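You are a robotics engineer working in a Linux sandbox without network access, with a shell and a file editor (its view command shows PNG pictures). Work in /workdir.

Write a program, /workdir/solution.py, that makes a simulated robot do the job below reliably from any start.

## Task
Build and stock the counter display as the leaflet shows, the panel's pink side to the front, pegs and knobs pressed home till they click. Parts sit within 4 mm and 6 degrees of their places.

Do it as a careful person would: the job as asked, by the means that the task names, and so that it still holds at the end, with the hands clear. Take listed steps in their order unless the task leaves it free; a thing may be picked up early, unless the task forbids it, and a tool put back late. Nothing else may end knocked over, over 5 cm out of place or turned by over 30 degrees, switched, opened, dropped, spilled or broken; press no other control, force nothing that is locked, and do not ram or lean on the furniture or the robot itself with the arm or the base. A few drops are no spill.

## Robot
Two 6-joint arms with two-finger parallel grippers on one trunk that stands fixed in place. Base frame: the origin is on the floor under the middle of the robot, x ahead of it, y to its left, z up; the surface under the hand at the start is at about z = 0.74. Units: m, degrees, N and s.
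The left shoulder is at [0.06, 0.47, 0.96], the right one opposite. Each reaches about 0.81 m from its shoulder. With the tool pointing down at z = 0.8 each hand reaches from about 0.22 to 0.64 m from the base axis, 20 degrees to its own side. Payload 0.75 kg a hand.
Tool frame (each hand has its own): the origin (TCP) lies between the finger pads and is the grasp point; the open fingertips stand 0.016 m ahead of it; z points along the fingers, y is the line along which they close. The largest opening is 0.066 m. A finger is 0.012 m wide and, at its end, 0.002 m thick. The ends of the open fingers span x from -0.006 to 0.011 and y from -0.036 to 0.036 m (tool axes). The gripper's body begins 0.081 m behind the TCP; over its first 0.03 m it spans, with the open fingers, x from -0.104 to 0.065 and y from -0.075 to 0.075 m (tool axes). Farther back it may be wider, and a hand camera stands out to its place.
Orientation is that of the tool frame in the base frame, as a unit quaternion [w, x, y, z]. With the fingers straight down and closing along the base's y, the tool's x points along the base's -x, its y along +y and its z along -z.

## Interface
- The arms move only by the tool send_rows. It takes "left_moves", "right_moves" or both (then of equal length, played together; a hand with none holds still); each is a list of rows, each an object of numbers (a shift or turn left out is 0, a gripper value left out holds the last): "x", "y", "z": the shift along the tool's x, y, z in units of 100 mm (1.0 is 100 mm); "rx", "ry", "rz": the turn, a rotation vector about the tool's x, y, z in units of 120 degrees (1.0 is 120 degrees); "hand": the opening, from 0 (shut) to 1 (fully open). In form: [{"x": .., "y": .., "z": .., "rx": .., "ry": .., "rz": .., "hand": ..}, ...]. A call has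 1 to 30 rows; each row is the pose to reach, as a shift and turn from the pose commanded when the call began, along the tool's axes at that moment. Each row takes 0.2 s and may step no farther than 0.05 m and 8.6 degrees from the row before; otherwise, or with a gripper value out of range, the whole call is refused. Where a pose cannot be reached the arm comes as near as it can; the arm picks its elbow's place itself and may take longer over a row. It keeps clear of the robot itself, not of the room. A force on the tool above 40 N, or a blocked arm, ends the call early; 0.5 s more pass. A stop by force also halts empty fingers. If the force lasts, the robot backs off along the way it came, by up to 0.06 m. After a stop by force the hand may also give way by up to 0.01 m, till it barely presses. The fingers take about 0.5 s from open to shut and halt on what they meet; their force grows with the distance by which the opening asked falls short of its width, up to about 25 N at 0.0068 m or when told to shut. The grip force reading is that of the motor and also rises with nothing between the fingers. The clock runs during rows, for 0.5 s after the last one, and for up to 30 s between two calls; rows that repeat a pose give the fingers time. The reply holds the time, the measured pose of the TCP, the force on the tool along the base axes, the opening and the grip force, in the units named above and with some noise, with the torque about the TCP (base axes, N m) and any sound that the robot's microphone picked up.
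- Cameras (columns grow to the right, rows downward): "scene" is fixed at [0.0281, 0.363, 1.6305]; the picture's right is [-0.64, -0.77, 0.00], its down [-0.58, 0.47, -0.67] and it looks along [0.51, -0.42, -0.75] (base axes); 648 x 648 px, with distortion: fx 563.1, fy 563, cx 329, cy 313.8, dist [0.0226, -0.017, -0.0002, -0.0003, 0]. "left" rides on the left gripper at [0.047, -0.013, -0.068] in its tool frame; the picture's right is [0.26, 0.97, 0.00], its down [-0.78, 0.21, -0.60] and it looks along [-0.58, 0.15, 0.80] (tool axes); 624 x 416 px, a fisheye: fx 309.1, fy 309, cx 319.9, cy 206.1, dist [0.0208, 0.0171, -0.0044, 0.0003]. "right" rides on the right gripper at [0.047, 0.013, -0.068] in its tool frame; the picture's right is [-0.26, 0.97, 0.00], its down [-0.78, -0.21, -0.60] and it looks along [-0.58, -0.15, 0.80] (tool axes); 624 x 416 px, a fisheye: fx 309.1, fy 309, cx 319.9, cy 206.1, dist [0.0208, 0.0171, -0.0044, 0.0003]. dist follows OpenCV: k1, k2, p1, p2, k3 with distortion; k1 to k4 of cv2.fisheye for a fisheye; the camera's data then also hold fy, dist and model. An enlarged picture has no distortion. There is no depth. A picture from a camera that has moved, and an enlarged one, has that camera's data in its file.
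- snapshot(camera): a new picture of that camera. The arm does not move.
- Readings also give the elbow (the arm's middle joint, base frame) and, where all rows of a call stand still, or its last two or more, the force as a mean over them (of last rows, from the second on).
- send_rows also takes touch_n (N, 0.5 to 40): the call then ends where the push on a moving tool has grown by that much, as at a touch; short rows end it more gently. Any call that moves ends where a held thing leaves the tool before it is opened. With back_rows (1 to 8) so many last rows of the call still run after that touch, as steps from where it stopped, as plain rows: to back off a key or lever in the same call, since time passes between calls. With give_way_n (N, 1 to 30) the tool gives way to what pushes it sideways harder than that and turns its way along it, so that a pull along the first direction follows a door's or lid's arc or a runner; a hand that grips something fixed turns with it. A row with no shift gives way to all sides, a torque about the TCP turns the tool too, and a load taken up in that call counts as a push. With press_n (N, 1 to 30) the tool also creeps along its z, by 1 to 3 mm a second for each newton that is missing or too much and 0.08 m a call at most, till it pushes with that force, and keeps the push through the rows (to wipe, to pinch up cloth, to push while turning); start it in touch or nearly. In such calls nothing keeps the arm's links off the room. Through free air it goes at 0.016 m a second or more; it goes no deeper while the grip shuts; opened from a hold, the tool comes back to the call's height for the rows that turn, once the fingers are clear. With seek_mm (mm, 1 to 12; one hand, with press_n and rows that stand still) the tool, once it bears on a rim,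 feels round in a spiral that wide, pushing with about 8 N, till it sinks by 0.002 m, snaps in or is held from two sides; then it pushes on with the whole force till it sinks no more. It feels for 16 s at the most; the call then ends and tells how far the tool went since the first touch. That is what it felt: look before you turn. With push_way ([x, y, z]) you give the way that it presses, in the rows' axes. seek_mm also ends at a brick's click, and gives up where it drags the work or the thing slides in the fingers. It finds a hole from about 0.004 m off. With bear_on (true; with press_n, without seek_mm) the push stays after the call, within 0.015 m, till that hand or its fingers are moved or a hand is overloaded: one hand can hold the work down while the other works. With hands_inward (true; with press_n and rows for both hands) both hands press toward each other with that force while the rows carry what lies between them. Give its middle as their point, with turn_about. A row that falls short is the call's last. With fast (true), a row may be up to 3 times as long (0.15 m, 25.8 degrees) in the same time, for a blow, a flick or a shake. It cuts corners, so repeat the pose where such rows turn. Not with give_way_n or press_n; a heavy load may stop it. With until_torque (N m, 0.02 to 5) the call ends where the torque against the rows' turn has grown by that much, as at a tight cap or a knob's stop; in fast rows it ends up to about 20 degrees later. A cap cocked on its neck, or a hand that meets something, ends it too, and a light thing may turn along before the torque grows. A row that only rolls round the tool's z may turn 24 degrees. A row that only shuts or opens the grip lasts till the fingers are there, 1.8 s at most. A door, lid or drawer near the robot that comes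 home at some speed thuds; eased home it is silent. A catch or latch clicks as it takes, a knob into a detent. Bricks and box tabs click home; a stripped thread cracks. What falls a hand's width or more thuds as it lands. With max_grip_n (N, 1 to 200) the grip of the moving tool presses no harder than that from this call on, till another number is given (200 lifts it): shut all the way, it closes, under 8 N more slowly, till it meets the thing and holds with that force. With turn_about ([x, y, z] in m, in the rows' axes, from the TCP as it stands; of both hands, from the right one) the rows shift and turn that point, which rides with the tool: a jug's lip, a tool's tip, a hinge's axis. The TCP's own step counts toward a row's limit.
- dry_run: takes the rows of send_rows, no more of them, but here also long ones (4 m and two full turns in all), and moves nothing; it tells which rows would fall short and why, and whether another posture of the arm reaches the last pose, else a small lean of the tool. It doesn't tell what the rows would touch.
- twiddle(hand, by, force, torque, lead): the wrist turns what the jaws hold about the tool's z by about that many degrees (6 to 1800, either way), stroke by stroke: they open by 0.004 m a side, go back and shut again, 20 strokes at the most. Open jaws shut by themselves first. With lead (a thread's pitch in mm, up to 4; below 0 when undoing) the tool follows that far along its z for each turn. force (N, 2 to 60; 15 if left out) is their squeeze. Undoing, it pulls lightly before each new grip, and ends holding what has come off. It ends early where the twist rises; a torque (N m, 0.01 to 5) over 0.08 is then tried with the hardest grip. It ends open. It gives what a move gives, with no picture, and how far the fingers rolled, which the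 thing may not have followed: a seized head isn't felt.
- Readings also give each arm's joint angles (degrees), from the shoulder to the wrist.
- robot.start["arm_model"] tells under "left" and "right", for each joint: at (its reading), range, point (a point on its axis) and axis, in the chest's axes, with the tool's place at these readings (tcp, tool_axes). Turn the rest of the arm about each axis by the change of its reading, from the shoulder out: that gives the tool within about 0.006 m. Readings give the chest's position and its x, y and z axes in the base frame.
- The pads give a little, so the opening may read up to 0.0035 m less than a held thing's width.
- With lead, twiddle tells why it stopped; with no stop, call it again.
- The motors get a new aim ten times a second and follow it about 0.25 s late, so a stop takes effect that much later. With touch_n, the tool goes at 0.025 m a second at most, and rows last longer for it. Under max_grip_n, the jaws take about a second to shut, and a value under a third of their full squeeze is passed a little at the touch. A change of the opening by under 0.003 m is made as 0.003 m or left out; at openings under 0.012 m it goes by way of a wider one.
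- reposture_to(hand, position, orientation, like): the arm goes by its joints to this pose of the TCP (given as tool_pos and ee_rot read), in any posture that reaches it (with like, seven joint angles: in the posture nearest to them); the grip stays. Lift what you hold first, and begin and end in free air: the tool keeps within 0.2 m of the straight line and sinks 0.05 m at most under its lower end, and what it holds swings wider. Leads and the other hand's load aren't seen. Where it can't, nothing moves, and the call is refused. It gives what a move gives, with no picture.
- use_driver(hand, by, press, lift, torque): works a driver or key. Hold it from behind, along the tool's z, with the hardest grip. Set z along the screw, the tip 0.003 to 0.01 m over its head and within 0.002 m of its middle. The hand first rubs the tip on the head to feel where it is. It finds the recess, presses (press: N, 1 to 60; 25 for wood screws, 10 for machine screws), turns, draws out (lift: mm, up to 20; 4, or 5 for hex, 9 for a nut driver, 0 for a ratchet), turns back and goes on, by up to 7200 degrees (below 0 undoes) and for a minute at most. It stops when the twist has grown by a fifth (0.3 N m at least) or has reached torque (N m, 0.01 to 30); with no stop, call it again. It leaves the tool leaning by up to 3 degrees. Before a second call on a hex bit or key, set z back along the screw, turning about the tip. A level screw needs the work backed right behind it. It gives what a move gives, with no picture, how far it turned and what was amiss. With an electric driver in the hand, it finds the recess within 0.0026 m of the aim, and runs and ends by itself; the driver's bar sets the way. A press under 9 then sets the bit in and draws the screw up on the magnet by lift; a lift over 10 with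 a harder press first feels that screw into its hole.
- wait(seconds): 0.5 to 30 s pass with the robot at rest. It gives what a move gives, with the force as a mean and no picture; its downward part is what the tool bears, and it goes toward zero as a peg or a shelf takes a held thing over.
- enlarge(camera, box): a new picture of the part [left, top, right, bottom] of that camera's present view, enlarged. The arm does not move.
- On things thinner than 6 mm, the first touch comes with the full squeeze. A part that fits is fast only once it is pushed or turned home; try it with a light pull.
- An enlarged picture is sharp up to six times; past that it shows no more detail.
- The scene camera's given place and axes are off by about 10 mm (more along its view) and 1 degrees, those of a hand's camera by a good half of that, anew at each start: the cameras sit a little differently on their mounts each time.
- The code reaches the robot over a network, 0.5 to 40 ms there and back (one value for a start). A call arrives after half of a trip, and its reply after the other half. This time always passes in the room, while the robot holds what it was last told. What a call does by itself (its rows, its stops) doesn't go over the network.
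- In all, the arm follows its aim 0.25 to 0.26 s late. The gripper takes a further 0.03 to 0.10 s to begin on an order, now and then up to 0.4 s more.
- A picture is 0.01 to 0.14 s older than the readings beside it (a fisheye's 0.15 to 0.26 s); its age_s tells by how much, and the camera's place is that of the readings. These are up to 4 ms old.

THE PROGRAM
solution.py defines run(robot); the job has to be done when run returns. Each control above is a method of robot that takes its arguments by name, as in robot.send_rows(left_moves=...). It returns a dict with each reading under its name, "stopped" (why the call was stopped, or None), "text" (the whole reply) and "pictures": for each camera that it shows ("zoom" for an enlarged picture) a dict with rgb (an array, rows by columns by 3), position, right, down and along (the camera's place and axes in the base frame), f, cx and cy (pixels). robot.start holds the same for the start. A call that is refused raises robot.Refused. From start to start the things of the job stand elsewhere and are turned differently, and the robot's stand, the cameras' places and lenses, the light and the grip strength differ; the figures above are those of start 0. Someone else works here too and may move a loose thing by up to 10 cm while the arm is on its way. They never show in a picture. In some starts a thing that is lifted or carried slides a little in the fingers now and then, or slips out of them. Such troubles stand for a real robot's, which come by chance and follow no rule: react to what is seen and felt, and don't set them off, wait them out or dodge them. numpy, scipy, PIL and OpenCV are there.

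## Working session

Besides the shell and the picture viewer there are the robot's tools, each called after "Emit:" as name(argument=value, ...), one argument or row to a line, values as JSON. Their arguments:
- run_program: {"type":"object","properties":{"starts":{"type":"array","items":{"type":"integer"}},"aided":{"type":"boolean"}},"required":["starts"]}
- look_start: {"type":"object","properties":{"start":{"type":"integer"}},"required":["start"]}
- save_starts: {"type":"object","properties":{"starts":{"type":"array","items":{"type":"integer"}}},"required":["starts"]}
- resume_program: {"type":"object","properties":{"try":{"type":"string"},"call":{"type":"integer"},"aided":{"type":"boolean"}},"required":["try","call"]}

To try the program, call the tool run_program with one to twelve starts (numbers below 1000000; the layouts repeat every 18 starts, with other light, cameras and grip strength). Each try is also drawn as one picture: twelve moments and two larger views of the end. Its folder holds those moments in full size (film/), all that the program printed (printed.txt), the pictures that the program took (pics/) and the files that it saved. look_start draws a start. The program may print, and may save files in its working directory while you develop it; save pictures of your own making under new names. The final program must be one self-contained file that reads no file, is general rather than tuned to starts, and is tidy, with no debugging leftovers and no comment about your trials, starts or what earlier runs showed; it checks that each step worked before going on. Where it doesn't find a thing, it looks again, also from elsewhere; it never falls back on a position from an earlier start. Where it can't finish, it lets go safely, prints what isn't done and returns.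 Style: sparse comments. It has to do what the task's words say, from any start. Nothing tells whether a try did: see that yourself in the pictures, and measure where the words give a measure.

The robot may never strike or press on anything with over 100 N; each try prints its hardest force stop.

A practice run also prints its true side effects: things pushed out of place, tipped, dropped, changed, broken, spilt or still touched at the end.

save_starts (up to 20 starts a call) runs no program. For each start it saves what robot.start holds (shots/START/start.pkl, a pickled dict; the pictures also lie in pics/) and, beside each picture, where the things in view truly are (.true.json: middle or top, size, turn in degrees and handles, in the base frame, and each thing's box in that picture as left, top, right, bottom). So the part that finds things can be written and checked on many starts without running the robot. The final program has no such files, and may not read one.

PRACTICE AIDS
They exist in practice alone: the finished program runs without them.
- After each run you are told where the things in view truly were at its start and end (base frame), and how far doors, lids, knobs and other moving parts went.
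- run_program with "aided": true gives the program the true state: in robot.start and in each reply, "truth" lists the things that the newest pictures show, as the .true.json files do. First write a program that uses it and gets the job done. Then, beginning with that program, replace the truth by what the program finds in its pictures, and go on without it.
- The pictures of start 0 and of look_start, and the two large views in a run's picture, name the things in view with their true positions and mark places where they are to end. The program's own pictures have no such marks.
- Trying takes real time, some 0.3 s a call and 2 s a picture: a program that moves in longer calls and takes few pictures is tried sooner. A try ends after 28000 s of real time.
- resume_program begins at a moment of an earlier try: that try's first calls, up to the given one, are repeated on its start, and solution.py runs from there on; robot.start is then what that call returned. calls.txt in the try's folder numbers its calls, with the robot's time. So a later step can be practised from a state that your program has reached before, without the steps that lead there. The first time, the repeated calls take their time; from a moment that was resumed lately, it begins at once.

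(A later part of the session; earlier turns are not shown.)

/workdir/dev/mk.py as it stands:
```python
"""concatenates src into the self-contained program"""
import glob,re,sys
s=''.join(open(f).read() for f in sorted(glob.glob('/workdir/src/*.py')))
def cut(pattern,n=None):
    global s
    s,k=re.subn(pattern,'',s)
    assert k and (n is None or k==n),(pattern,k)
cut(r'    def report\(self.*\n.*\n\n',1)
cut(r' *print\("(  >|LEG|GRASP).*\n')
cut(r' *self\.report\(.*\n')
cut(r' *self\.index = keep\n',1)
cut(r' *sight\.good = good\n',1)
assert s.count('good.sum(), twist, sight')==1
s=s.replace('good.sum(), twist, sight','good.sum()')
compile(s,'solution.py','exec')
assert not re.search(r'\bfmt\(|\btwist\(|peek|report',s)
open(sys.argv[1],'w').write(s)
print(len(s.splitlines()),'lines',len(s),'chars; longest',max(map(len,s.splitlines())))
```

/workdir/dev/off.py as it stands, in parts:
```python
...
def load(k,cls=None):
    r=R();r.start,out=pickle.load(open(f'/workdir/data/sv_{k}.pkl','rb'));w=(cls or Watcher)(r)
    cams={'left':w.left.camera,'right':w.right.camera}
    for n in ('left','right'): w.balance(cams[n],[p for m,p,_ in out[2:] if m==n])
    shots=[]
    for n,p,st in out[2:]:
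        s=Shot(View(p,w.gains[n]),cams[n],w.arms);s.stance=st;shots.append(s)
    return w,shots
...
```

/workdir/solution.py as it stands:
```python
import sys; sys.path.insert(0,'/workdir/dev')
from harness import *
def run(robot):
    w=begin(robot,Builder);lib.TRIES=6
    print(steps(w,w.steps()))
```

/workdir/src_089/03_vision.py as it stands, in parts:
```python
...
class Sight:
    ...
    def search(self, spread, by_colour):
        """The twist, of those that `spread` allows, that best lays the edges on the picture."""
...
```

```bash
cd /workdir; grep -B12 -A3 "was stopped on its way" runs/089_start133/log.txt | cut -c1-220; echo; grep -B12 -A3 "was stopped on its way" runs/089_start134/log.txt | cut -c1-220
```

```text
   see 0880_165_r knob 0.79 67 [1.7 -4.1 9.3][8.9 -1.3 3.0]
   see 0880_165_r knob 0.90 75 [2.0 -3.5 -10.9][2.6 0.1 -2.4]
   see 0880_165_r knob 0.59 53 [2.3 -2.1 19.6][-0.3 3.2 -1.4]
   see 0880_165_r knob 0.22 19 [-0.0 3.6 -4.2][-6.3 4.1 -0.4]
   see 0880_165_r knob 0.39 32 [2.6 0.4 0.1][8.0 18.0 1.3]
   see 0880_165_r knob 0.54 46 [2.3 0.9 1.5][1.2 -19.8 0.9]
   see 0880_165_r knob 0.40 36 [2.4 -3.8 1.6][-4.1 -6.7 0.7]
  > tracked [0.46 40.61] [0.90 75.65]
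  > seen knob aside [-1.2 -0.5 0.0] gaps [3.7] sd [1.70 0.46 0.32] tilt [2.6 0.4 -2.2]
#881 reposture_to {'hand': 'right'} [0.3036, -0.174, 0.9635] F[0.5, 3.0, -3.8] w0.0661 g0.0 stops so far: 5, the hardest at 40 N
#882 send_rows {'right_moves': 25} [0.1822, -0.4403, 0.9049] F[-6.1, -6.6, 3.3] w0.0661 g0.0 stops so far: 5, the hardest at 40 N
#883 send_rows {'right_moves': 30} [0.1638, -0.4264, 0.9015] F[-4.2, -6.3, 4.4] w0.0661 g0.1 right hand out of reach, approached as far as the arm can: row 2 (row 2: the arm would meet the robot's body; short by 0.004 m 
the right arm was stopped on its way
#884 send_rows {'left_moves': 7} [0.3982, -0.1189, 1.0132] F[15.0, -20.1, -0.2] w0.0269 g27.0 stops so far: 5, the hardest at 40 N
#885 send_rows {'left_moves': 7} [0.3983, -0.1175, 1.0104] F[0.3, 0.9, -1.9] w0.0269 g27.1 stops so far: 5, the hardest at 40 N
#886 reposture_to {'hand': 'right'} [0.1635, -0.4255, 0.9013] F[1.4, -0.1, -1.8] w0.0661 g0.0 stops so far: 5, the hardest at 40 N

   see 0600_108_l peg 0.89 93 [-0.8 -7.7 1.7][-0.2 1.0 0.9]
   see 0601_109_r peg 0.82 109 [0.4 -0.5 -1.2][0.3 -0.2 -0.8]
  > regarded peg aside [-0.0 0.8 3.5] gaps [18.3] sd [1.63 1.22 0.41] tilt [-0.5 0.5 0.6]
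#602 send_rows {'right_moves': 5} [0.3412, -0.014, 0.9001] F[-10.9, -18.0, -2.0] w0.0086 g25.1 stops so far: 3, the hardest at 40 N
#603 send_rows {'left_moves': 30} [0.261, -0.0524, 0.9498] F[-2.2, 21.3, 0.9] w0.0656 g0.2 stops so far: 3, the hardest at 40 N
#604 send_rows {'left_moves': 4} [0.2684, -0.0575, 0.9373] F[-0.4, 11.1, -2.8] w0.0656 g0.1 stops so far: 3, the hardest at 40 N
  > across [-0.78 0.61 0.14] [-0.86 -0.44 0.24]
#605 enlarge {'camera': 'left', 'box': [274, 73, 378, 177]} 
   see 0605_110_l panel 0.54 30 [-2.5 -1.4 0.2][0.6 0.0 0.0]
   see 0605_110_l peg 0.86 87 [1.7 0.4 -1.9][0.6 0.0 0.0]
  > seen peg aside [-0.1 1.6 0.5] gaps [7.6] sd [0.94 0.50 0.27] tilt [0.7 0.1 0.1]
#606 send_rows {'left_moves': 30} [0.2374, -0.0402, 0.9984] F[0.6, -26.1, -1.0] w0.0656 g0.0 left hand out of reach, approached as far as the arm can: row 6 (row 6: the arm would meet the other arm; short by 0.024 m and 
the left arm was stopped on its way
#607 send_rows {'right_moves': 6} [0.3325, -0.0161, 0.9014] F[10.8, 20.4, -0.9] w0.0086 g24.9 stops so far: 3, the hardest at 40 N
#608 reposture_to {'hand': 'left'} [0.2373, -0.0405, 0.9995] F[-0.5, -7.8, -0.4] w0.0656 g0.0 stops so far: 3, the hardest at 40 N
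#609 send_rows {'left_moves': 30} [0.257, 0.4518, 1.0688] F[10.9, -3.3, 3.8] w0.0656 g0.0 stops so far: 3, the hardest at 40 N
```

View /workdir/runs/089_start136/film.png

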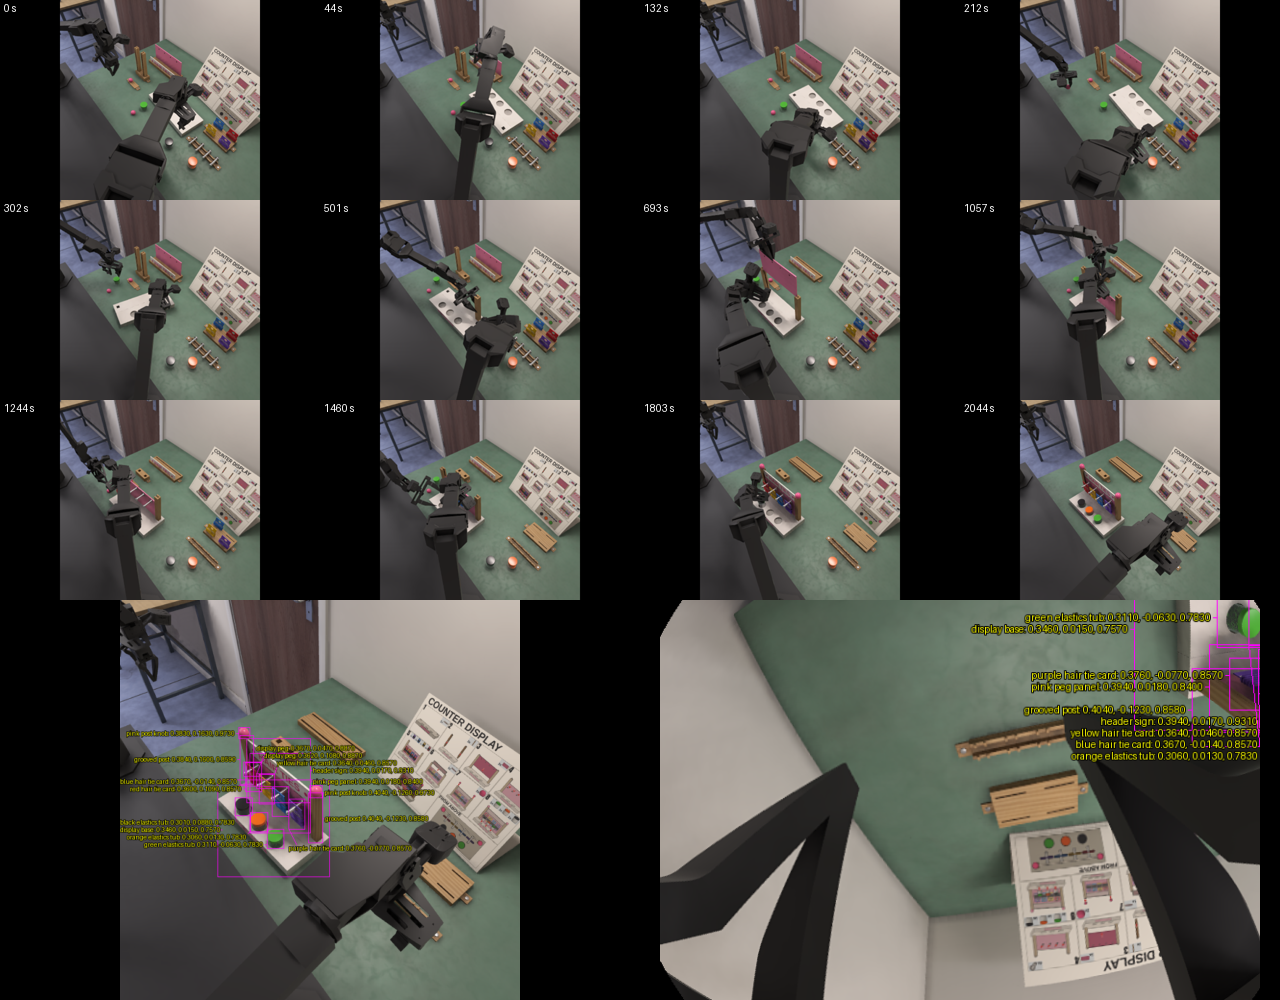

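```bash
cd /workdir; ls shots | tr '\n' ' '; ls shots/3 shots/3/pics; ls runs/089_start136 runs/089_start136/film
```

```text
0 1 10 11 12 13 14 15 16 17 2 3 4 5 6 7 8 9 shots/3:
pics
start.pkl

shots/3/pics:
000_left.json
000_left.png
000_left.true.json
000_right.json
000_right.png
000_right.true.json
000_scene.json
000_scene.png
000_scene.true.json
runs/089_start136:
blacktub.pkl
bluecard.pkl
calls.txt
drawingback.pkl
film
film.png
findingtheparts.pkl
greentub.pkl
header.pkl
lastlook.pkl
leftknob.pkl
leftpost.pkl
log.txt
makingready.pkl
moves.pkl
orangetub.pkl
ov
panel.pkl
peg1.pkl
peg2.pkl
peg3.pkl
peg4.pkl
pics
placingthebase.pkl
printed.txt
purplecard.pkl
redcard.pkl
rightknob.pkl
rightpost.pkl
solution.py
sv.pkl
yellowcard.pkl

runs/089_start136/film:
00_0s.png
01_44s.png
02_132s.png
03_212s.png
04_302s.png
05_501s.png
06_693s.png
07_1057s.png
08_1244s.png
09_1460s.png
10_1803s.png
11_2044s.png
```

```bash
cd /workdir; cat > /tmp/m.py <<'E'
import cv2,numpy as np,glob,re
ims=[]
for k in range(18):
    c=[]
    for f in glob.glob('/workdir/runs/0[78]*_start*/film/*.png'):
        s=int(re.search(r'start(\d+)',f).group(1))
        if s%18==k and '/03_' in f: c.append((s,f))
    im=cv2.imread('/workdir/shots/%d/pics/000_scene.png'%k)
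    im=cv2.resize(im[230:470,450:648],None,fx=1.6,fy=1.6,interpolation=cv2.INTER_CUBIC)
    cv2.putText(im,str(k),(5,20),0,.7,(0,0,255),2);ims.append(im)
cv2.imwrite('/tmp/leaf.png',np.vstack([np.hstack(ims[i:i+6]) for i in (0,6,12)]))
E
./py /tmp/m.py
```

```text
(no output)
```

View /tmp/leaf.png

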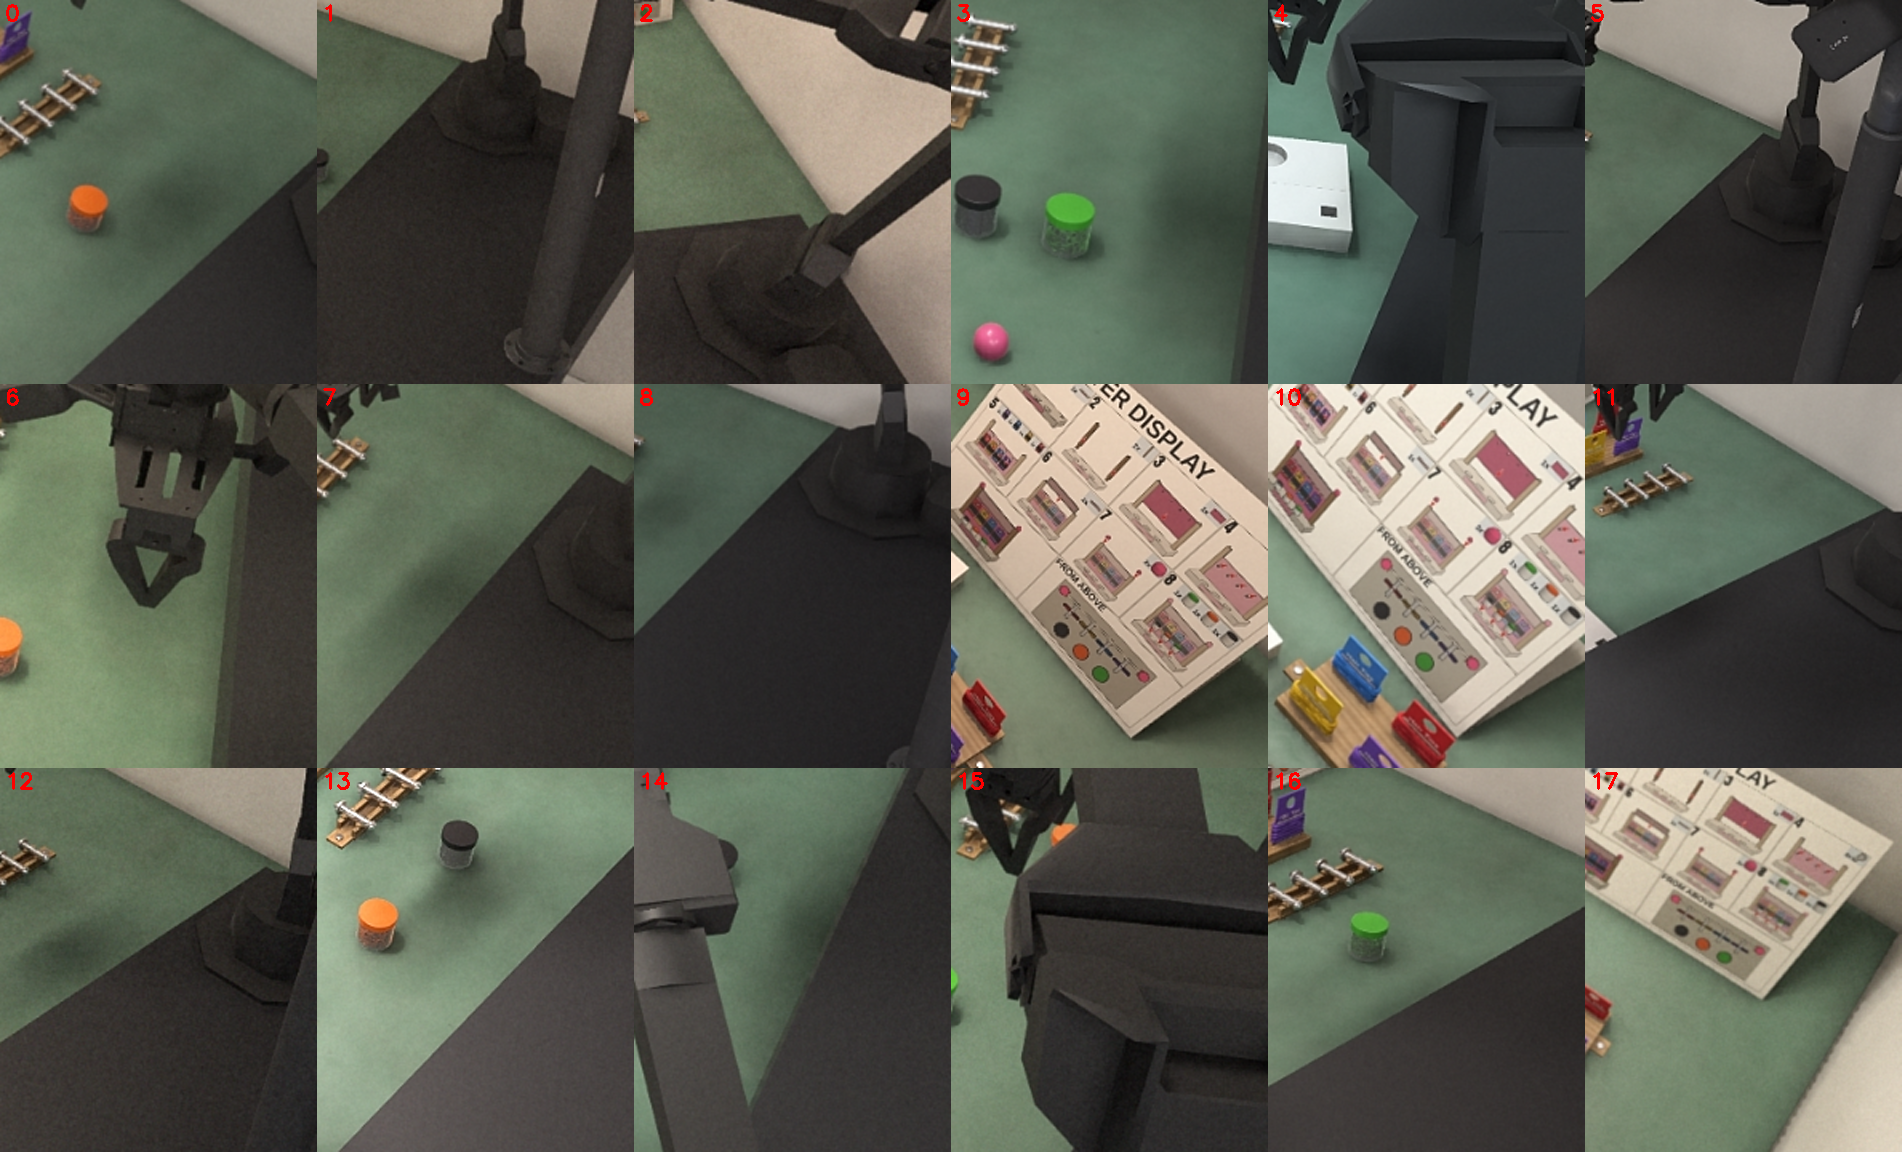

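```bash
cd /workdir; cat shots/9/pics/000_scene.json | head -c 600; cat > /tmp/m.py <<'E'
import cv2,numpy as np,glob,re,json
def cam(k):
    j=json.load(open('/workdir/shots/%d/pics/000_scene.json'%k));return np.array(j['position']),np.array([j['right'],j['down'],j['along']]),j['f'],j['cx'],j['cy']
def ray(k,u,v):
    p,R,f,cx,cy=cam(k);return p,R.T@np.array([(u-cx)/f,(v-cy)/f,1])
p,d=ray(9,543,387);c=p+d*(0.79-p[2])/d[2];print(c)
ims=[]
for k in range(18):
    p,R,f,cx,cy=cam(k)
    im=cv2.imread('/workdir/shots/%d/pics/000_scene.png'%k)
    a,b=np.meshgrid(np.linspace(.26,-.12,380),np.linspace(.16,-.06,220))
    P=c+a[...,None]*np.array([0,1,0])+b[...,None]*np.array([.7,0,.7])
    q=(P-p)@R.T
    o=cv2.remap(im,(q[...,0]/q[...,2]*f+cx).astype('f'),(q[...,1]/q[...,2]*f+cy).astype('f'),cv2.INTER_CUBIC)
    cv2.putText(o,str(k),(5,20),0,.7,(0,0,255),2);ims.append(o)
ims+= [0*o]*2
cv2.imwrite('/tmp/leaf.png',np.vstack([np.hstack(ims[i:i+4]) for i in range(0,20,4)]))
E
./py /tmp/m.py
```

```text
{"position": [0.2269, -0.587, 1.724], "right": [0.8625, -0.5061, 0.0], "down": [-0.4257, -0.7254, -0.5409], "along": [0.2738, 0.4665, -0.8411], "f": 516.6, "cx": 329.0, "cy": 313.8, "fy": 516.5, "dist": [0.0226, -0.017, -0.0002, -0.0003, 0], "model": "radial", "age_s": 0.067}[ 0.8077787  -0.43020741  0.79      ]
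```

View /tmp/leaf.png

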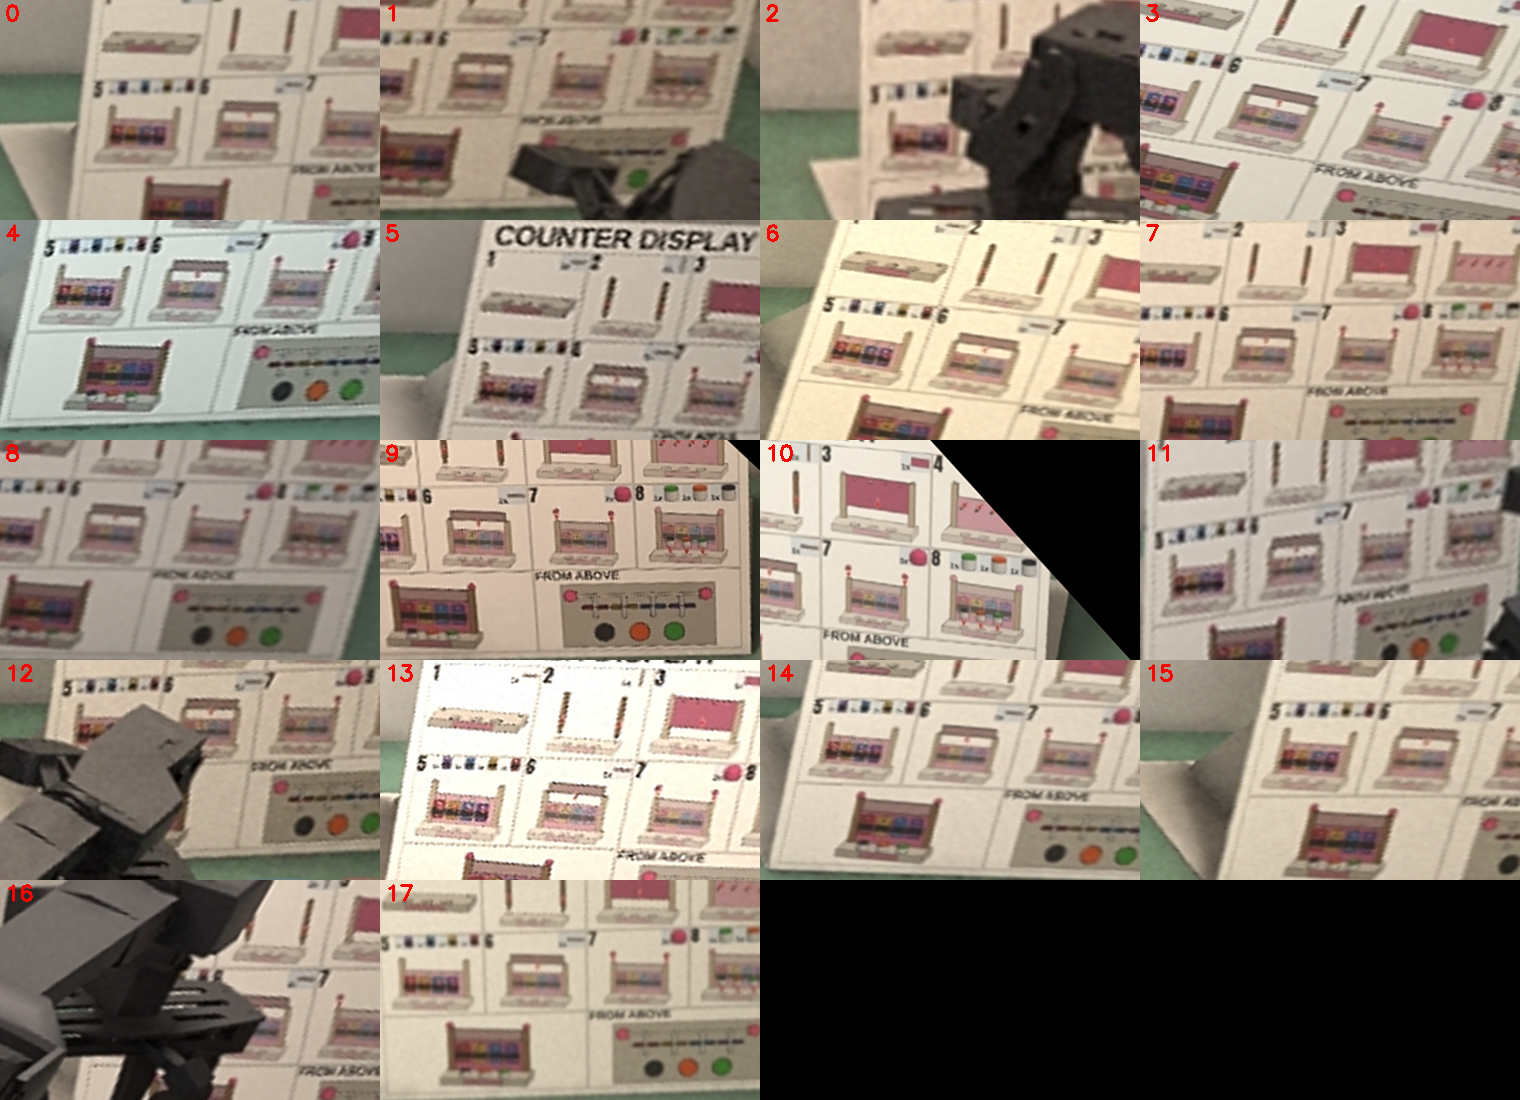

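```bash
cd /workdir/dev; ../py mk.py /workdir/final_new.py; ../py lint.py /workdir/final_new.py; wc /workdir/final_new.py; grep -n "print(\|open(\|pickle\|import " /workdir/final_new.py; grep -n -o "# .*" /workdir/final_new.py | cut -c1-140
```

```text
2925 lines 148944 chars; longest 120
unknown attrs [('Refused', 1071), ('Refused', 2892), ('Refused', 2903), ('Refused', 2909), ('enlarge', 1219), ('equations', 167), ('reposture_to', 1069), ('send_rows', 1036), ('snapshot', 1219), ('start', 921), ('start', 1207), ('stop', 645)]
never read ['run']
unused globals ['run']
long []
  2925  18115 148944 /workdir/final_new.py
2:import contextlib
3:import copy
4:import itertools
6:import cv2
7:import numpy as np
8:from scipy.spatial import ConvexHull
9:from scipy.spatial.distance import cdist
10:from scipy.spatial.transform import Rotation
2860:                print(f"the {part.name} is not seen at its place")
2893:                print(trouble)
2923:            print(f"Stopped ({trouble}). Not done:", ", ".join(name for name, _ in steps[done:]))
2925:    print("All steps of the leaflet are done.")
43:# ---------------------------------------------------------------- geometry
160:# ---------------------------------------------------------------- shapes
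194:# its rim mirrors the room, so only abrupt changes count as its edges
196:# point, tangent and the normals of the two faces
297:# ---------------------------------------------------------------- the parts (mm)
418:# ---------------------------------------------------------------- pictures
421:# hue and its half width, then the ranges of saturation and brightness
617:# bright things look a little larger
635:# ---------------------------------------------------------------- what is believed
682:# where it was first found, and whether it has to be looked for
730:# ---------------------------------------------------------------- an arm
757:# each joint's offset, its give under weight, and the shoulder's shift
764:# what is learnt of the joints' sag and friction
765:# since the commanded pose was last known for sure
891:# ---------------------------------------------------------------- moving
893:# metres of way that a radian of each joint counts for
898:# what the robot stands on
916:# the margins shrink with it, once a step has found no way
928:# ------------------------------------------------------------ clearance
1014:# ------------------------------------------------------------ commands
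1177:# ---------------------------------------------------------------- looking
1190:# how far off the sizes in it may put a thing, along the line of sight
1347:# ------------------------------------------------------------ searching
1399:# ---------------------------------------------------------------- finding the parts
1403:# left to right, as on the leaflet
1406:# tilts, and how many headings are tried for each
1407:# For a part on its side: its middle, the tilt of its axis, the middle's height, its footprint, and its rolls.
1518:# square holes hold them square to their row
1708:# ---------------------------------------------------------------- handling
1710:# the middle between the fingertips, in the tool frame
1891:# ---------------------------------------------------------------- bringing the base within reach
1893:# where both arms reach all of the display
1894:# the table's friction on the base, and its mean lever
1896:# For tubs and knobs: the opening, the thickness, and the ways to set them down (tilts and height), the better first.
2158:# ---------------------------------------------------------------- putting one part into another
2160:# For each kind of part: its play at its place (mm and degrees), and how far short of it it may be seen (mm).
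2169:# how far aside a part may be seen and still count as being in its place's mouth
2170:# a part can't lie beyond a stop, so it may be seen so many times farther off that way
2177:# the turns about its own axis that make no odds
2178:# how far short of home it may be let go, to slide the rest by itself
2179:# how far the first host may rock back when it is touched
2180:# how far aside the part may be and still go in
2181:# how to look at it: a rating of the directions, and the least and greatest distance
2500:# ---------------------------------------------------------------- building the display
```

```bash
cd /workdir; sed -n 1,40p final_new.py; sed -n '/-- finding/,/-- handling/p' final_new.py
```

```text
"""Builds and stocks the counter display with two arms, guided by its own pictures."""
import contextlib
import copy
import itertools

import cv2
import numpy as np
from scipy.spatial import ConvexHull
from scipy.spatial.distance import cdist
from scipy.spatial.transform import Rotation

MM = 1e-3
DEG = np.pi / 180
X, Y, Z = np.eye(3)
TABLE = 0.74
RNG = np.random.default_rng(0)


class Trouble(Exception):
    """A step that did not work."""


class NoWay(Trouble):
    """There is too little room or reach for a move."""


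class NoHold(NoWay):
    """No grasp suits a part."""

    def __init__(self, body):
        super().__init__(f"no way to hold the {body.name}")
        self.body = body


class Lost(Trouble):
    """A part is not where it was thought to be."""

    def __init__(self, body):
        super().__init__(f"the {body.name} is not where it was")
        body.lost = True
# ---------------------------------------------------------------- finding the parts

SURVEY = np.array([[10, 23, 61, -2, 102, -70], [52, 20, 54, -26, 103, -56], [35, 26, 55, 25, 103, 20],
                   [37, 35, 34, 24, 100, 64], [42, 25, 55, 4, 76, 121]]) * DEG
CARD_ORDER = ("red", "yellow", "blue", "purple")  # left to right, as on the leaflet
TUB_ORDER = ("black", "orange", "green")
BALL = ball_shape()
KNOB_RESTS = ((0, 1), (22, 4), (53, 8), (93, 14), (138, 9), (159, 5))  # tilts, and how many headings are tried for each
# For a part on its side: its middle, the tilt of its axis, the middle's height, its footprint, and its rolls.
LYING = {"post": ((4, 0, -100), 90, 11.5, (215, 23), (0, 90, 180, 270)),
         "peg": ((0, 0, -22), 85.6, 7.9, (58, 11), (90,)),
         "tub": ((0, 0, -21), 90, 20.5, (42, 40), (0,)),
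         "card": ((0, 0, -28), 90, 5.3, (82, 50), (90, 270))}


def lying(kind, roll):
    """The pose of a part that lies along x round the origin."""
    middle, tilt, height = LYING[kind][:3]
    return pose(height * MM * Z, spin(1, tilt * DEG) @ spin(2, roll * DEG)) @ pose(-MM * np.array(middle))


def standing(x, y, z, yaw):
    return pose((x, y, z), spin(2, yaw))


def facing(x, y, yaw):
    """Of yaw and its opposite, the one that turns a thing's front to the robot."""
    return yaw + np.pi * (heading(yaw + np.pi / 2) @ (x, y, 0) < 0)


def level(shift, yaw, lean=0.1, height=0.2):
    """The covariance of a thing that stands on a known surface."""
    return variances((shift, shift, height), (lean, lean, yaw))


POST_DOUBT, PEG_DOUBT = level(4, 1.5, 0.7, 1.0), variances((2.5, 0.7, 3), (1.5, 3, 0))


class Finder(Watcher):
    """Finds the parts on the table."""

    def __init__(self, robot):
        super().__init__(robot)

        def part(name, shape):
            self.things.append(Body(self.belief, name, shape))
            return self.things[-1]

        self.base, self.panel, self.header = (part(name, shape()) for name, shape in (
            ("base", base_shape), ("panel", panel_shape), ("header", header_shape)))
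        self.posts = [part("post", post_shape()) for _ in range(2)]
        self.pegs = [part("peg", peg_shape()) for _ in range(4)]
        self.cards = [part(colour + " card", card_shape(colour)) for colour in CARD_ORDER]
        self.knobs = [part("knob", BALL) for _ in range(2)]
        self.tubs = [part(colour + " tub", tub_shape(colour)) for colour in TUB_ORDER]
        self.rest_noted = False

    def review(self, body, shots, least=0.5):
        """Fits a body to earlier shots. Returns how many edge points bear it out, and what share they are."""
        now, good, total = Shot(None, None, self.arms).stance, 0.0, 1e-6
        for shot in shots:
            self.recall(shot.stance)
            found = self.study(shot, body, least)
            if found:
                good, total = good + found[1] * (found[0] >= least), total + found[1] / max(found[0], 0.05)
        self.recall(now)
        return good, good / total

    def identify(self, bodies, guesses, cov, shots, least=0.5, within=np.inf):
        """Keeps the guess at the bodies' poses that the shots bear out best, if any is good enough. Gives its score."""
        before = self.belief.save()
        best = (0.0, before)
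        for guess in guesses:
            for body, place in zip(bodies, guess):
                body.put(place, cov)
            ahead = sorted(shots, key=lambda shot: -apply(inv(shot.place), guess[0][:3, 3])[2] /
                           norm(shot.place[:3, 3] - guess[0][:3, 3]) ** 1.5)
            good, share = np.mean([self.review(body, ahead, least) for body in bodies], 0)
            if good * share > best[0] and share > 0.7 * least and norm(bodies[0].position - guess[0][:3, 3]) < within:
                best = (good * share, self.belief.save())
            self.belief.restore(before)
        self.belief.restore(best[1])
        return best[0]

    def vacant(self, height, margin=0.004):
        """The places of a chart that nothing known takes up."""
        points = grid(MAP_X, MAP_Y, [height])[:, None]
        return (self.gaps(points, 0.0) > margin).reshape(len(MAP_X), -1)

    def fix(self, name, shape, place, beside):
        """Notes a fixture, whose place is as well known as that of a part beside it."""
        body = next((body for body in self.fixtures if body.name == name), None)
        if not body:
            body = Body(self.belief, name, shape)
            self.fixtures.append(body)
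        body.put(standing(*place[:2, 3], TABLE, bearing(place[:3, 0])), np.zeros((6, 6)), beside)
        body.attach(None)

    def find_base(self, shots):
        height = TABLE + BASE_HEIGHT * MM
        for _, x, y, yaw in spots(self.chart(shots, "white", height), 330, 150, 20, 3):
            if self.identify([self.base], [[standing(x, y, height, yaw + half)] for half in (0, np.pi)],
                             level(20, 5), shots, 0.65):
                return

    def find_sheets(self, shots):
        _, x, y, yaw = spots(self.chart(shots, "pink", 0.80, 0.865), 273, 30, 16)[0]
        guess, rack = standing(x, y, 0.876, facing(x, y, yaw)), rack_shape(146, 39, 18)
        self.fix("sheet rack", rack, guess @ pose(-0.015 * Y), None)
        if self.identify([self.panel], [[guess]], level(10, 2, 3.0, 1.5), shots):
            foot = self.panel.pose @ pose(-PANEL_HEIGHT * MM * Z)
            self.fix("sheet rack", rack, foot @ pose(-0.026 * Y), self.panel)
            beside = standing(*apply(foot, -0.053 * Y)[:2], 0.794, bearing(foot[:3, 0]))
            if self.identify([self.header], [[beside]], level(5, 1, 2.0, 1.5), shots, 0.4):
                self.fix("sheet rack", rack, self.header.pose @ pose(0.026 * Y), self.header)

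    def find_posts(self, shots):
        ends = np.array(spots(self.chart(shots, "wood", 0.84, 0.89, 0.94), 22, most=2))[:, 1:3]
        for _ in range(2):
            yaw = bearing(ends[1] - ends[0]) + np.pi / 2  # square holes hold them square to their row
            guesses = [[standing(x, y, 0.955, yaw + half) @ pose(-TENON_X * MM * X) for x, y in ends]
                       for half in (0, np.pi)]
            if not self.identify(self.posts, guesses, POST_DOUBT, shots):
                return
            ends = np.array([apply(post.pose, TENON_X * MM * X)[:2] for post in self.posts])
        self.fix("post rack", rack_shape(56, 21, 30), standing(*ends.mean(0), 0, yaw + np.pi / 2), self.posts[0])

    def find_cards(self, shots):
        found = np.array([spots(self.chart(shots, card.shape.colour, 0.775, 0.815), 48, 8)[0] for card in self.cards])
        middle, square = found[:, 1:3].mean(0), cv2.minAreaRect(found[:, 1:3].astype(np.float32))[2] * DEG
        yaw = max((square, square + np.pi / 2), key=lambda yaw: np.cos(2 * (found[:, 3] - yaw)).sum())
        yaw = facing(*middle, yaw)
        guess = [standing(x, y, 0.812, yaw) for _, x, y, _ in found]
        if self.identify(self.cards, [guess], level(2, 2, 1.5, 1.0), shots):
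            self.fix("card rack", rack_shape(76, 46, 13), standing(*middle, 0, yaw), self.cards[0])

    def find_pegs(self, shots):
        chart = self.chart(shots, "steel", 0.761) * self.vacant(0.765, 0.01)
        row = np.array([-69, -23, 23, 69])
        _, x, y, yaw = spots(chart, 52, 10, row=row)[0]
        places = (x, y, 0.7605) + row[:, None] * MM * heading(yaw + np.pi / 2)
        guesses = [[frame(place, heading(yaw + half), Z) @ pose(0.023 * Z) for place in places] for half in (0, np.pi)]
        if self.identify(self.pegs, guesses, PEG_DOUBT, shots):
            self.fix("peg rack", rack_shape(84, 13, 12), standing(x, y, 0, yaw + np.pi / 2), self.pegs[0])

    def find_rest(self, shots):
        """Notes the leaflet, and the low rack that may be empty."""
        self.rest_noted = True
        paper = cv2.blur(self.chart(shots, "white", 0.745) * self.vacant(0.765, 0.02), (3, 3)) > 0.45
        outlines = cv2.findContours(paper.astype(np.uint8), cv2.RETR_EXTERNAL, cv2.CHAIN_APPROX_SIMPLE)[0]
        if outlines:
            hull = cv2.approxPolyDP(cv2.convexHull(max(outlines, key=cv2.contourArea)), 2, True)[:, 0]
            hull = np.column_stack([MAP_X[hull[:, 1]], MAP_Y[hull[:, 0]]])
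            a, b = max(zip(hull, np.roll(hull, 1, 0)),
                       key=lambda ends: np.ptp(ends, 0)[1] * (np.mean(ends, 0)[0] < hull[:, 0].max() - 0.02))
            half = norm(b - a) / 2 / MM + 10
            board = [(u, v, z) for u in (-half, half + 80) for v, z in ((0, 0), (80, 300), (200, 0))]
            middle = (a + b) / 2
            self.fix("leaflet", Shape("white").block(board, False),
                     standing(*middle, 0, facing(*middle, bearing(b - a))), self.base)
        chart = np.maximum(self.chart(shots, "pale wood", 0.748), self.chart(shots, "pink", 0.755))
        score, x, y, yaw = spots(chart * self.vacant(0.747, 0.006), 124, 28)[0]
        if score > 0.3:
            self.fix("knob rack", rack_shape(45, 16, 8), standing(x, y, 0, yaw), self.base)

    def find_knob(self, knob, shots):
        chart = self.chart(shots, "pink", 0.755) * self.vacant(0.76)
        for score, x, y, _ in spots(chart, 26, most=3):
            if score > 0.2 and self.identify([knob], [[pose((x, y, 0.754))]], variances(3, 0), shots):
                return

    def find_tub(self, tub, shots):
        chart = self.chart(shots, tub.shape.colour, 0.782) * self.vacant(0.77)
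        for score, x, y, _ in spots(chart, 42, most=4):
            if score > 0.08 and self.identify([tub], [[pose((x, y, 0.782))]], level(3, 0, 0.3, 0.5), shots):
                return

    def find_fallen(self, body, shots):
        height, size, rolls = LYING[body.kind][2:]
        turns = np.arange(0, 360, 20 if body in self.tubs else 180) * DEG
        rests = [turn(angle * Z) @ lying(body.kind, roll) for angle in turns for roll in rolls]
        rests += [turn(np.pi * X), pose(TUB_HEIGHT * MM * Z)] * (body in self.tubs)
        for floor in (TABLE, TABLE + BASE_HEIGHT * MM):
            chart = self.chart(shots, body.shape.colour, floor + height * MM) * self.vacant(floor + 0.007)
            for score, x, y, yaw in spots(chart, *size, most=2):
                guesses = [[standing(x, y, floor, yaw) @ rest] for rest in rests]
                if score > 0.15 and self.identify([body], guesses, variances(3, 4), shots, 0.55):
                    return

    def haunts(self, body):
        """The poses at which a lost part is looked for first."""
        return [body.pose, body.origin]

    def find_part(self, body, shots):
        """Finds a single part, where it is likely to be, or else anywhere on the table."""
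        body.shape = BALL if body in self.knobs else body.shape
        if body.origin is not None:
            if self.identify([body], [[place] for place in self.haunts(body)], variances(4, 4), shots, 0.55, 0.013):
                return
        if body in self.tubs:
            self.find_tub(body, shots)
        elif body in self.knobs:
            self.find_knob(body, shots)
        if not body.known and body.origin is not None and body.kind in LYING:
            self.find_fallen(body, shots)

    def find_all(self, shots):
        """Finds the lost parts. One that isn't found still counts as an obstacle where it was last."""
        lost = [body for body in self.things if body.lost]
        for body in lost:
            body.known = False
        for bodies, find in (([self.base], self.find_base), ([self.panel, self.header], self.find_sheets),
                             (self.posts, self.find_posts), (self.cards, self.find_cards), (self.pegs, self.find_pegs)):
            if not all(body.known or body.origin is not None and body is not self.base for body in bodies):
                self.frame_shots(shots)
                find(shots)
        self.frame_shots(shots)
        if len(self.fixtures) == 4 and not self.rest_noted:
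            self.find_rest(shots)
        for body in lost:
            if not body.known and body is not self.base:
                self.find_part(body, shots)
        for body in lost:
            body.lost, body.known = not body.known, body.known or body.origin is not None

    def survey(self):
        """Looks over the whole table with both hands, and again from other places for what is missing."""
        shots = []
        for attempt in range(3):
            for arm in (arm for arm in self.arms if not arm.load):
                self.park(self.other(arm))
                pictures, own = [], []
                for joints in SURVEY:
                    joints = (joints + attempt * RNG.uniform(-1, 1, 6) * [0.12, 0, 0, 0.15, 0, 0.3]) * arm.mirror
                    raised = joints - np.arange(attempt, 12)[:, None] * (0, 0.05, 0, 0, 0, 0)
                    self.travel(arm, raised[np.argmax(self.clearance(arm, raised, OPENING) > MARGIN)], hand=OPENING)
                    pictures.append(self.picture(arm.camera))
                    own.append(Shot(None, arm.camera, self.arms))
                self.balance(arm.camera, pictures)
                for picture, shot in zip(pictures, own):
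                    shot.view = View(picture, self.gains[arm.side])
                self.calibrate(arm, own)
                shots += own
            self.park(self.right)
            self.find_all(shots)
            if not any(body.lost for body in self.things):
                return
        raise Trouble("not found: " + ", ".join(body.name for body in self.things if body.lost))

    def free_arm(self, point):
        return self.left if (point[1] > -0.05 or self.right.load) and not self.left.load else self.right

    def views_round(self, arm, point, rise, near, far, skip=()):
        """Brings a hand's camera to one side of a point after another."""
        points = point + 0.012 * ring_of(Z, 4)
        for side in unit(heading(bearing(arm.shoulder - point) + np.array([0, 1.4, -1.4, 2.6])) + rise * Z):
            self.travel(arm, self.vantage(arm, points, lambda ways: 6 * ways @ side, near, far, skip), hand=OPENING)
            yield arm

    def tell_ends(self, bodies, middle, axis, cov):
        """Looks from close by whether a row of parts is turned half round an axis through their middles."""
        arm, middle = self.free_arm(bodies[0].position), np.array(middle) * MM
        points = [apply(body.pose, middle) for body in bodies]
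        self.travel(arm, self.vantage(arm, points, lambda ways: -6 * (ways[:, 2] - 0.95) ** 2, 0.14, 0.24, bodies))
        shots = [self.shoot(arm.camera, point, 0.04) for point in points]
        self.frame_shots(shots)
        before, outcomes = self.belief.save(), []
        for flip in (np.eye(4), pose(middle) @ turn(np.pi * axis) @ pose(-middle)):
            scores = [self.identify([body], [[body.pose @ flip]] * 5, cov, [shot]) for body, shot in zip(bodies, shots)]
            outcomes.append((sum(scores) * all(scores), self.belief.save()))
            self.belief.restore(before)
        self.belief.restore(max(outcomes, key=lambda outcome: outcome[0])[1])
        self.park(arm)

    def orient(self, knob):
        """Finds which way up a knob lies, unless that is known."""
        if knob.shape is not BALL:
            return
        arm, shots = self.free_arm(knob.position), []
        self.make_way(arm, aim(knob.position + 0.05 * Z, 0, 0))
        axes = [spin(2, 2 * np.pi * k / n) @ spin(1, tilt * DEG) for tilt, n in KNOB_RESTS for k in range(n)]
        for _ in self.views_round(arm, knob.position, 0.9, 0.12, 0.2, [knob]):
            knob.loosen(variances(1 if shots else 3, 0))
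            shots.append(self.shoot(arm.camera, knob.position, 0.035))
            if (self.study(shots[-1], knob) or [0])[0] < 0.4:
                break
            if len(shots) > 2:
                self.frame_shots(shots)
                knob.shape = knob_shape()
                guesses = [[pose(knob.position, axis)] for axis in axes]
                if self.identify([knob], guesses, variances(1.5, (9, 9, 0)), shots):
                    return
                knob.shape = BALL
        raise Lost(knob)

    def search(self, body):
        """Looks for a part round the place where it was last, then over the whole table."""
        body.attach(None)
        arm = self.free_arm(body.position)
        self.park(self.other(arm))
        shots, below = [], np.r_[body.position[:2], (body.position[2] + TABLE) / 2]
        for _ in self.views_round(arm, below, 1.2, 0.2, 0.32, [body]):
            shots.append(self.shoot(arm.camera))
            if len(shots) > 2:
                self.find_all(shots)
            if not body.lost:
                return
        self.survey()

# ---------------------------------------------------------------- handling
```

```bash
cd /workdir; cp final.py final_072.py; cp final_new.py final.py; cp final.py solution.py; md5sum solution.py
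```

```text
c33ee5cdb989e4f03935f70b903191c0  solution.py
```

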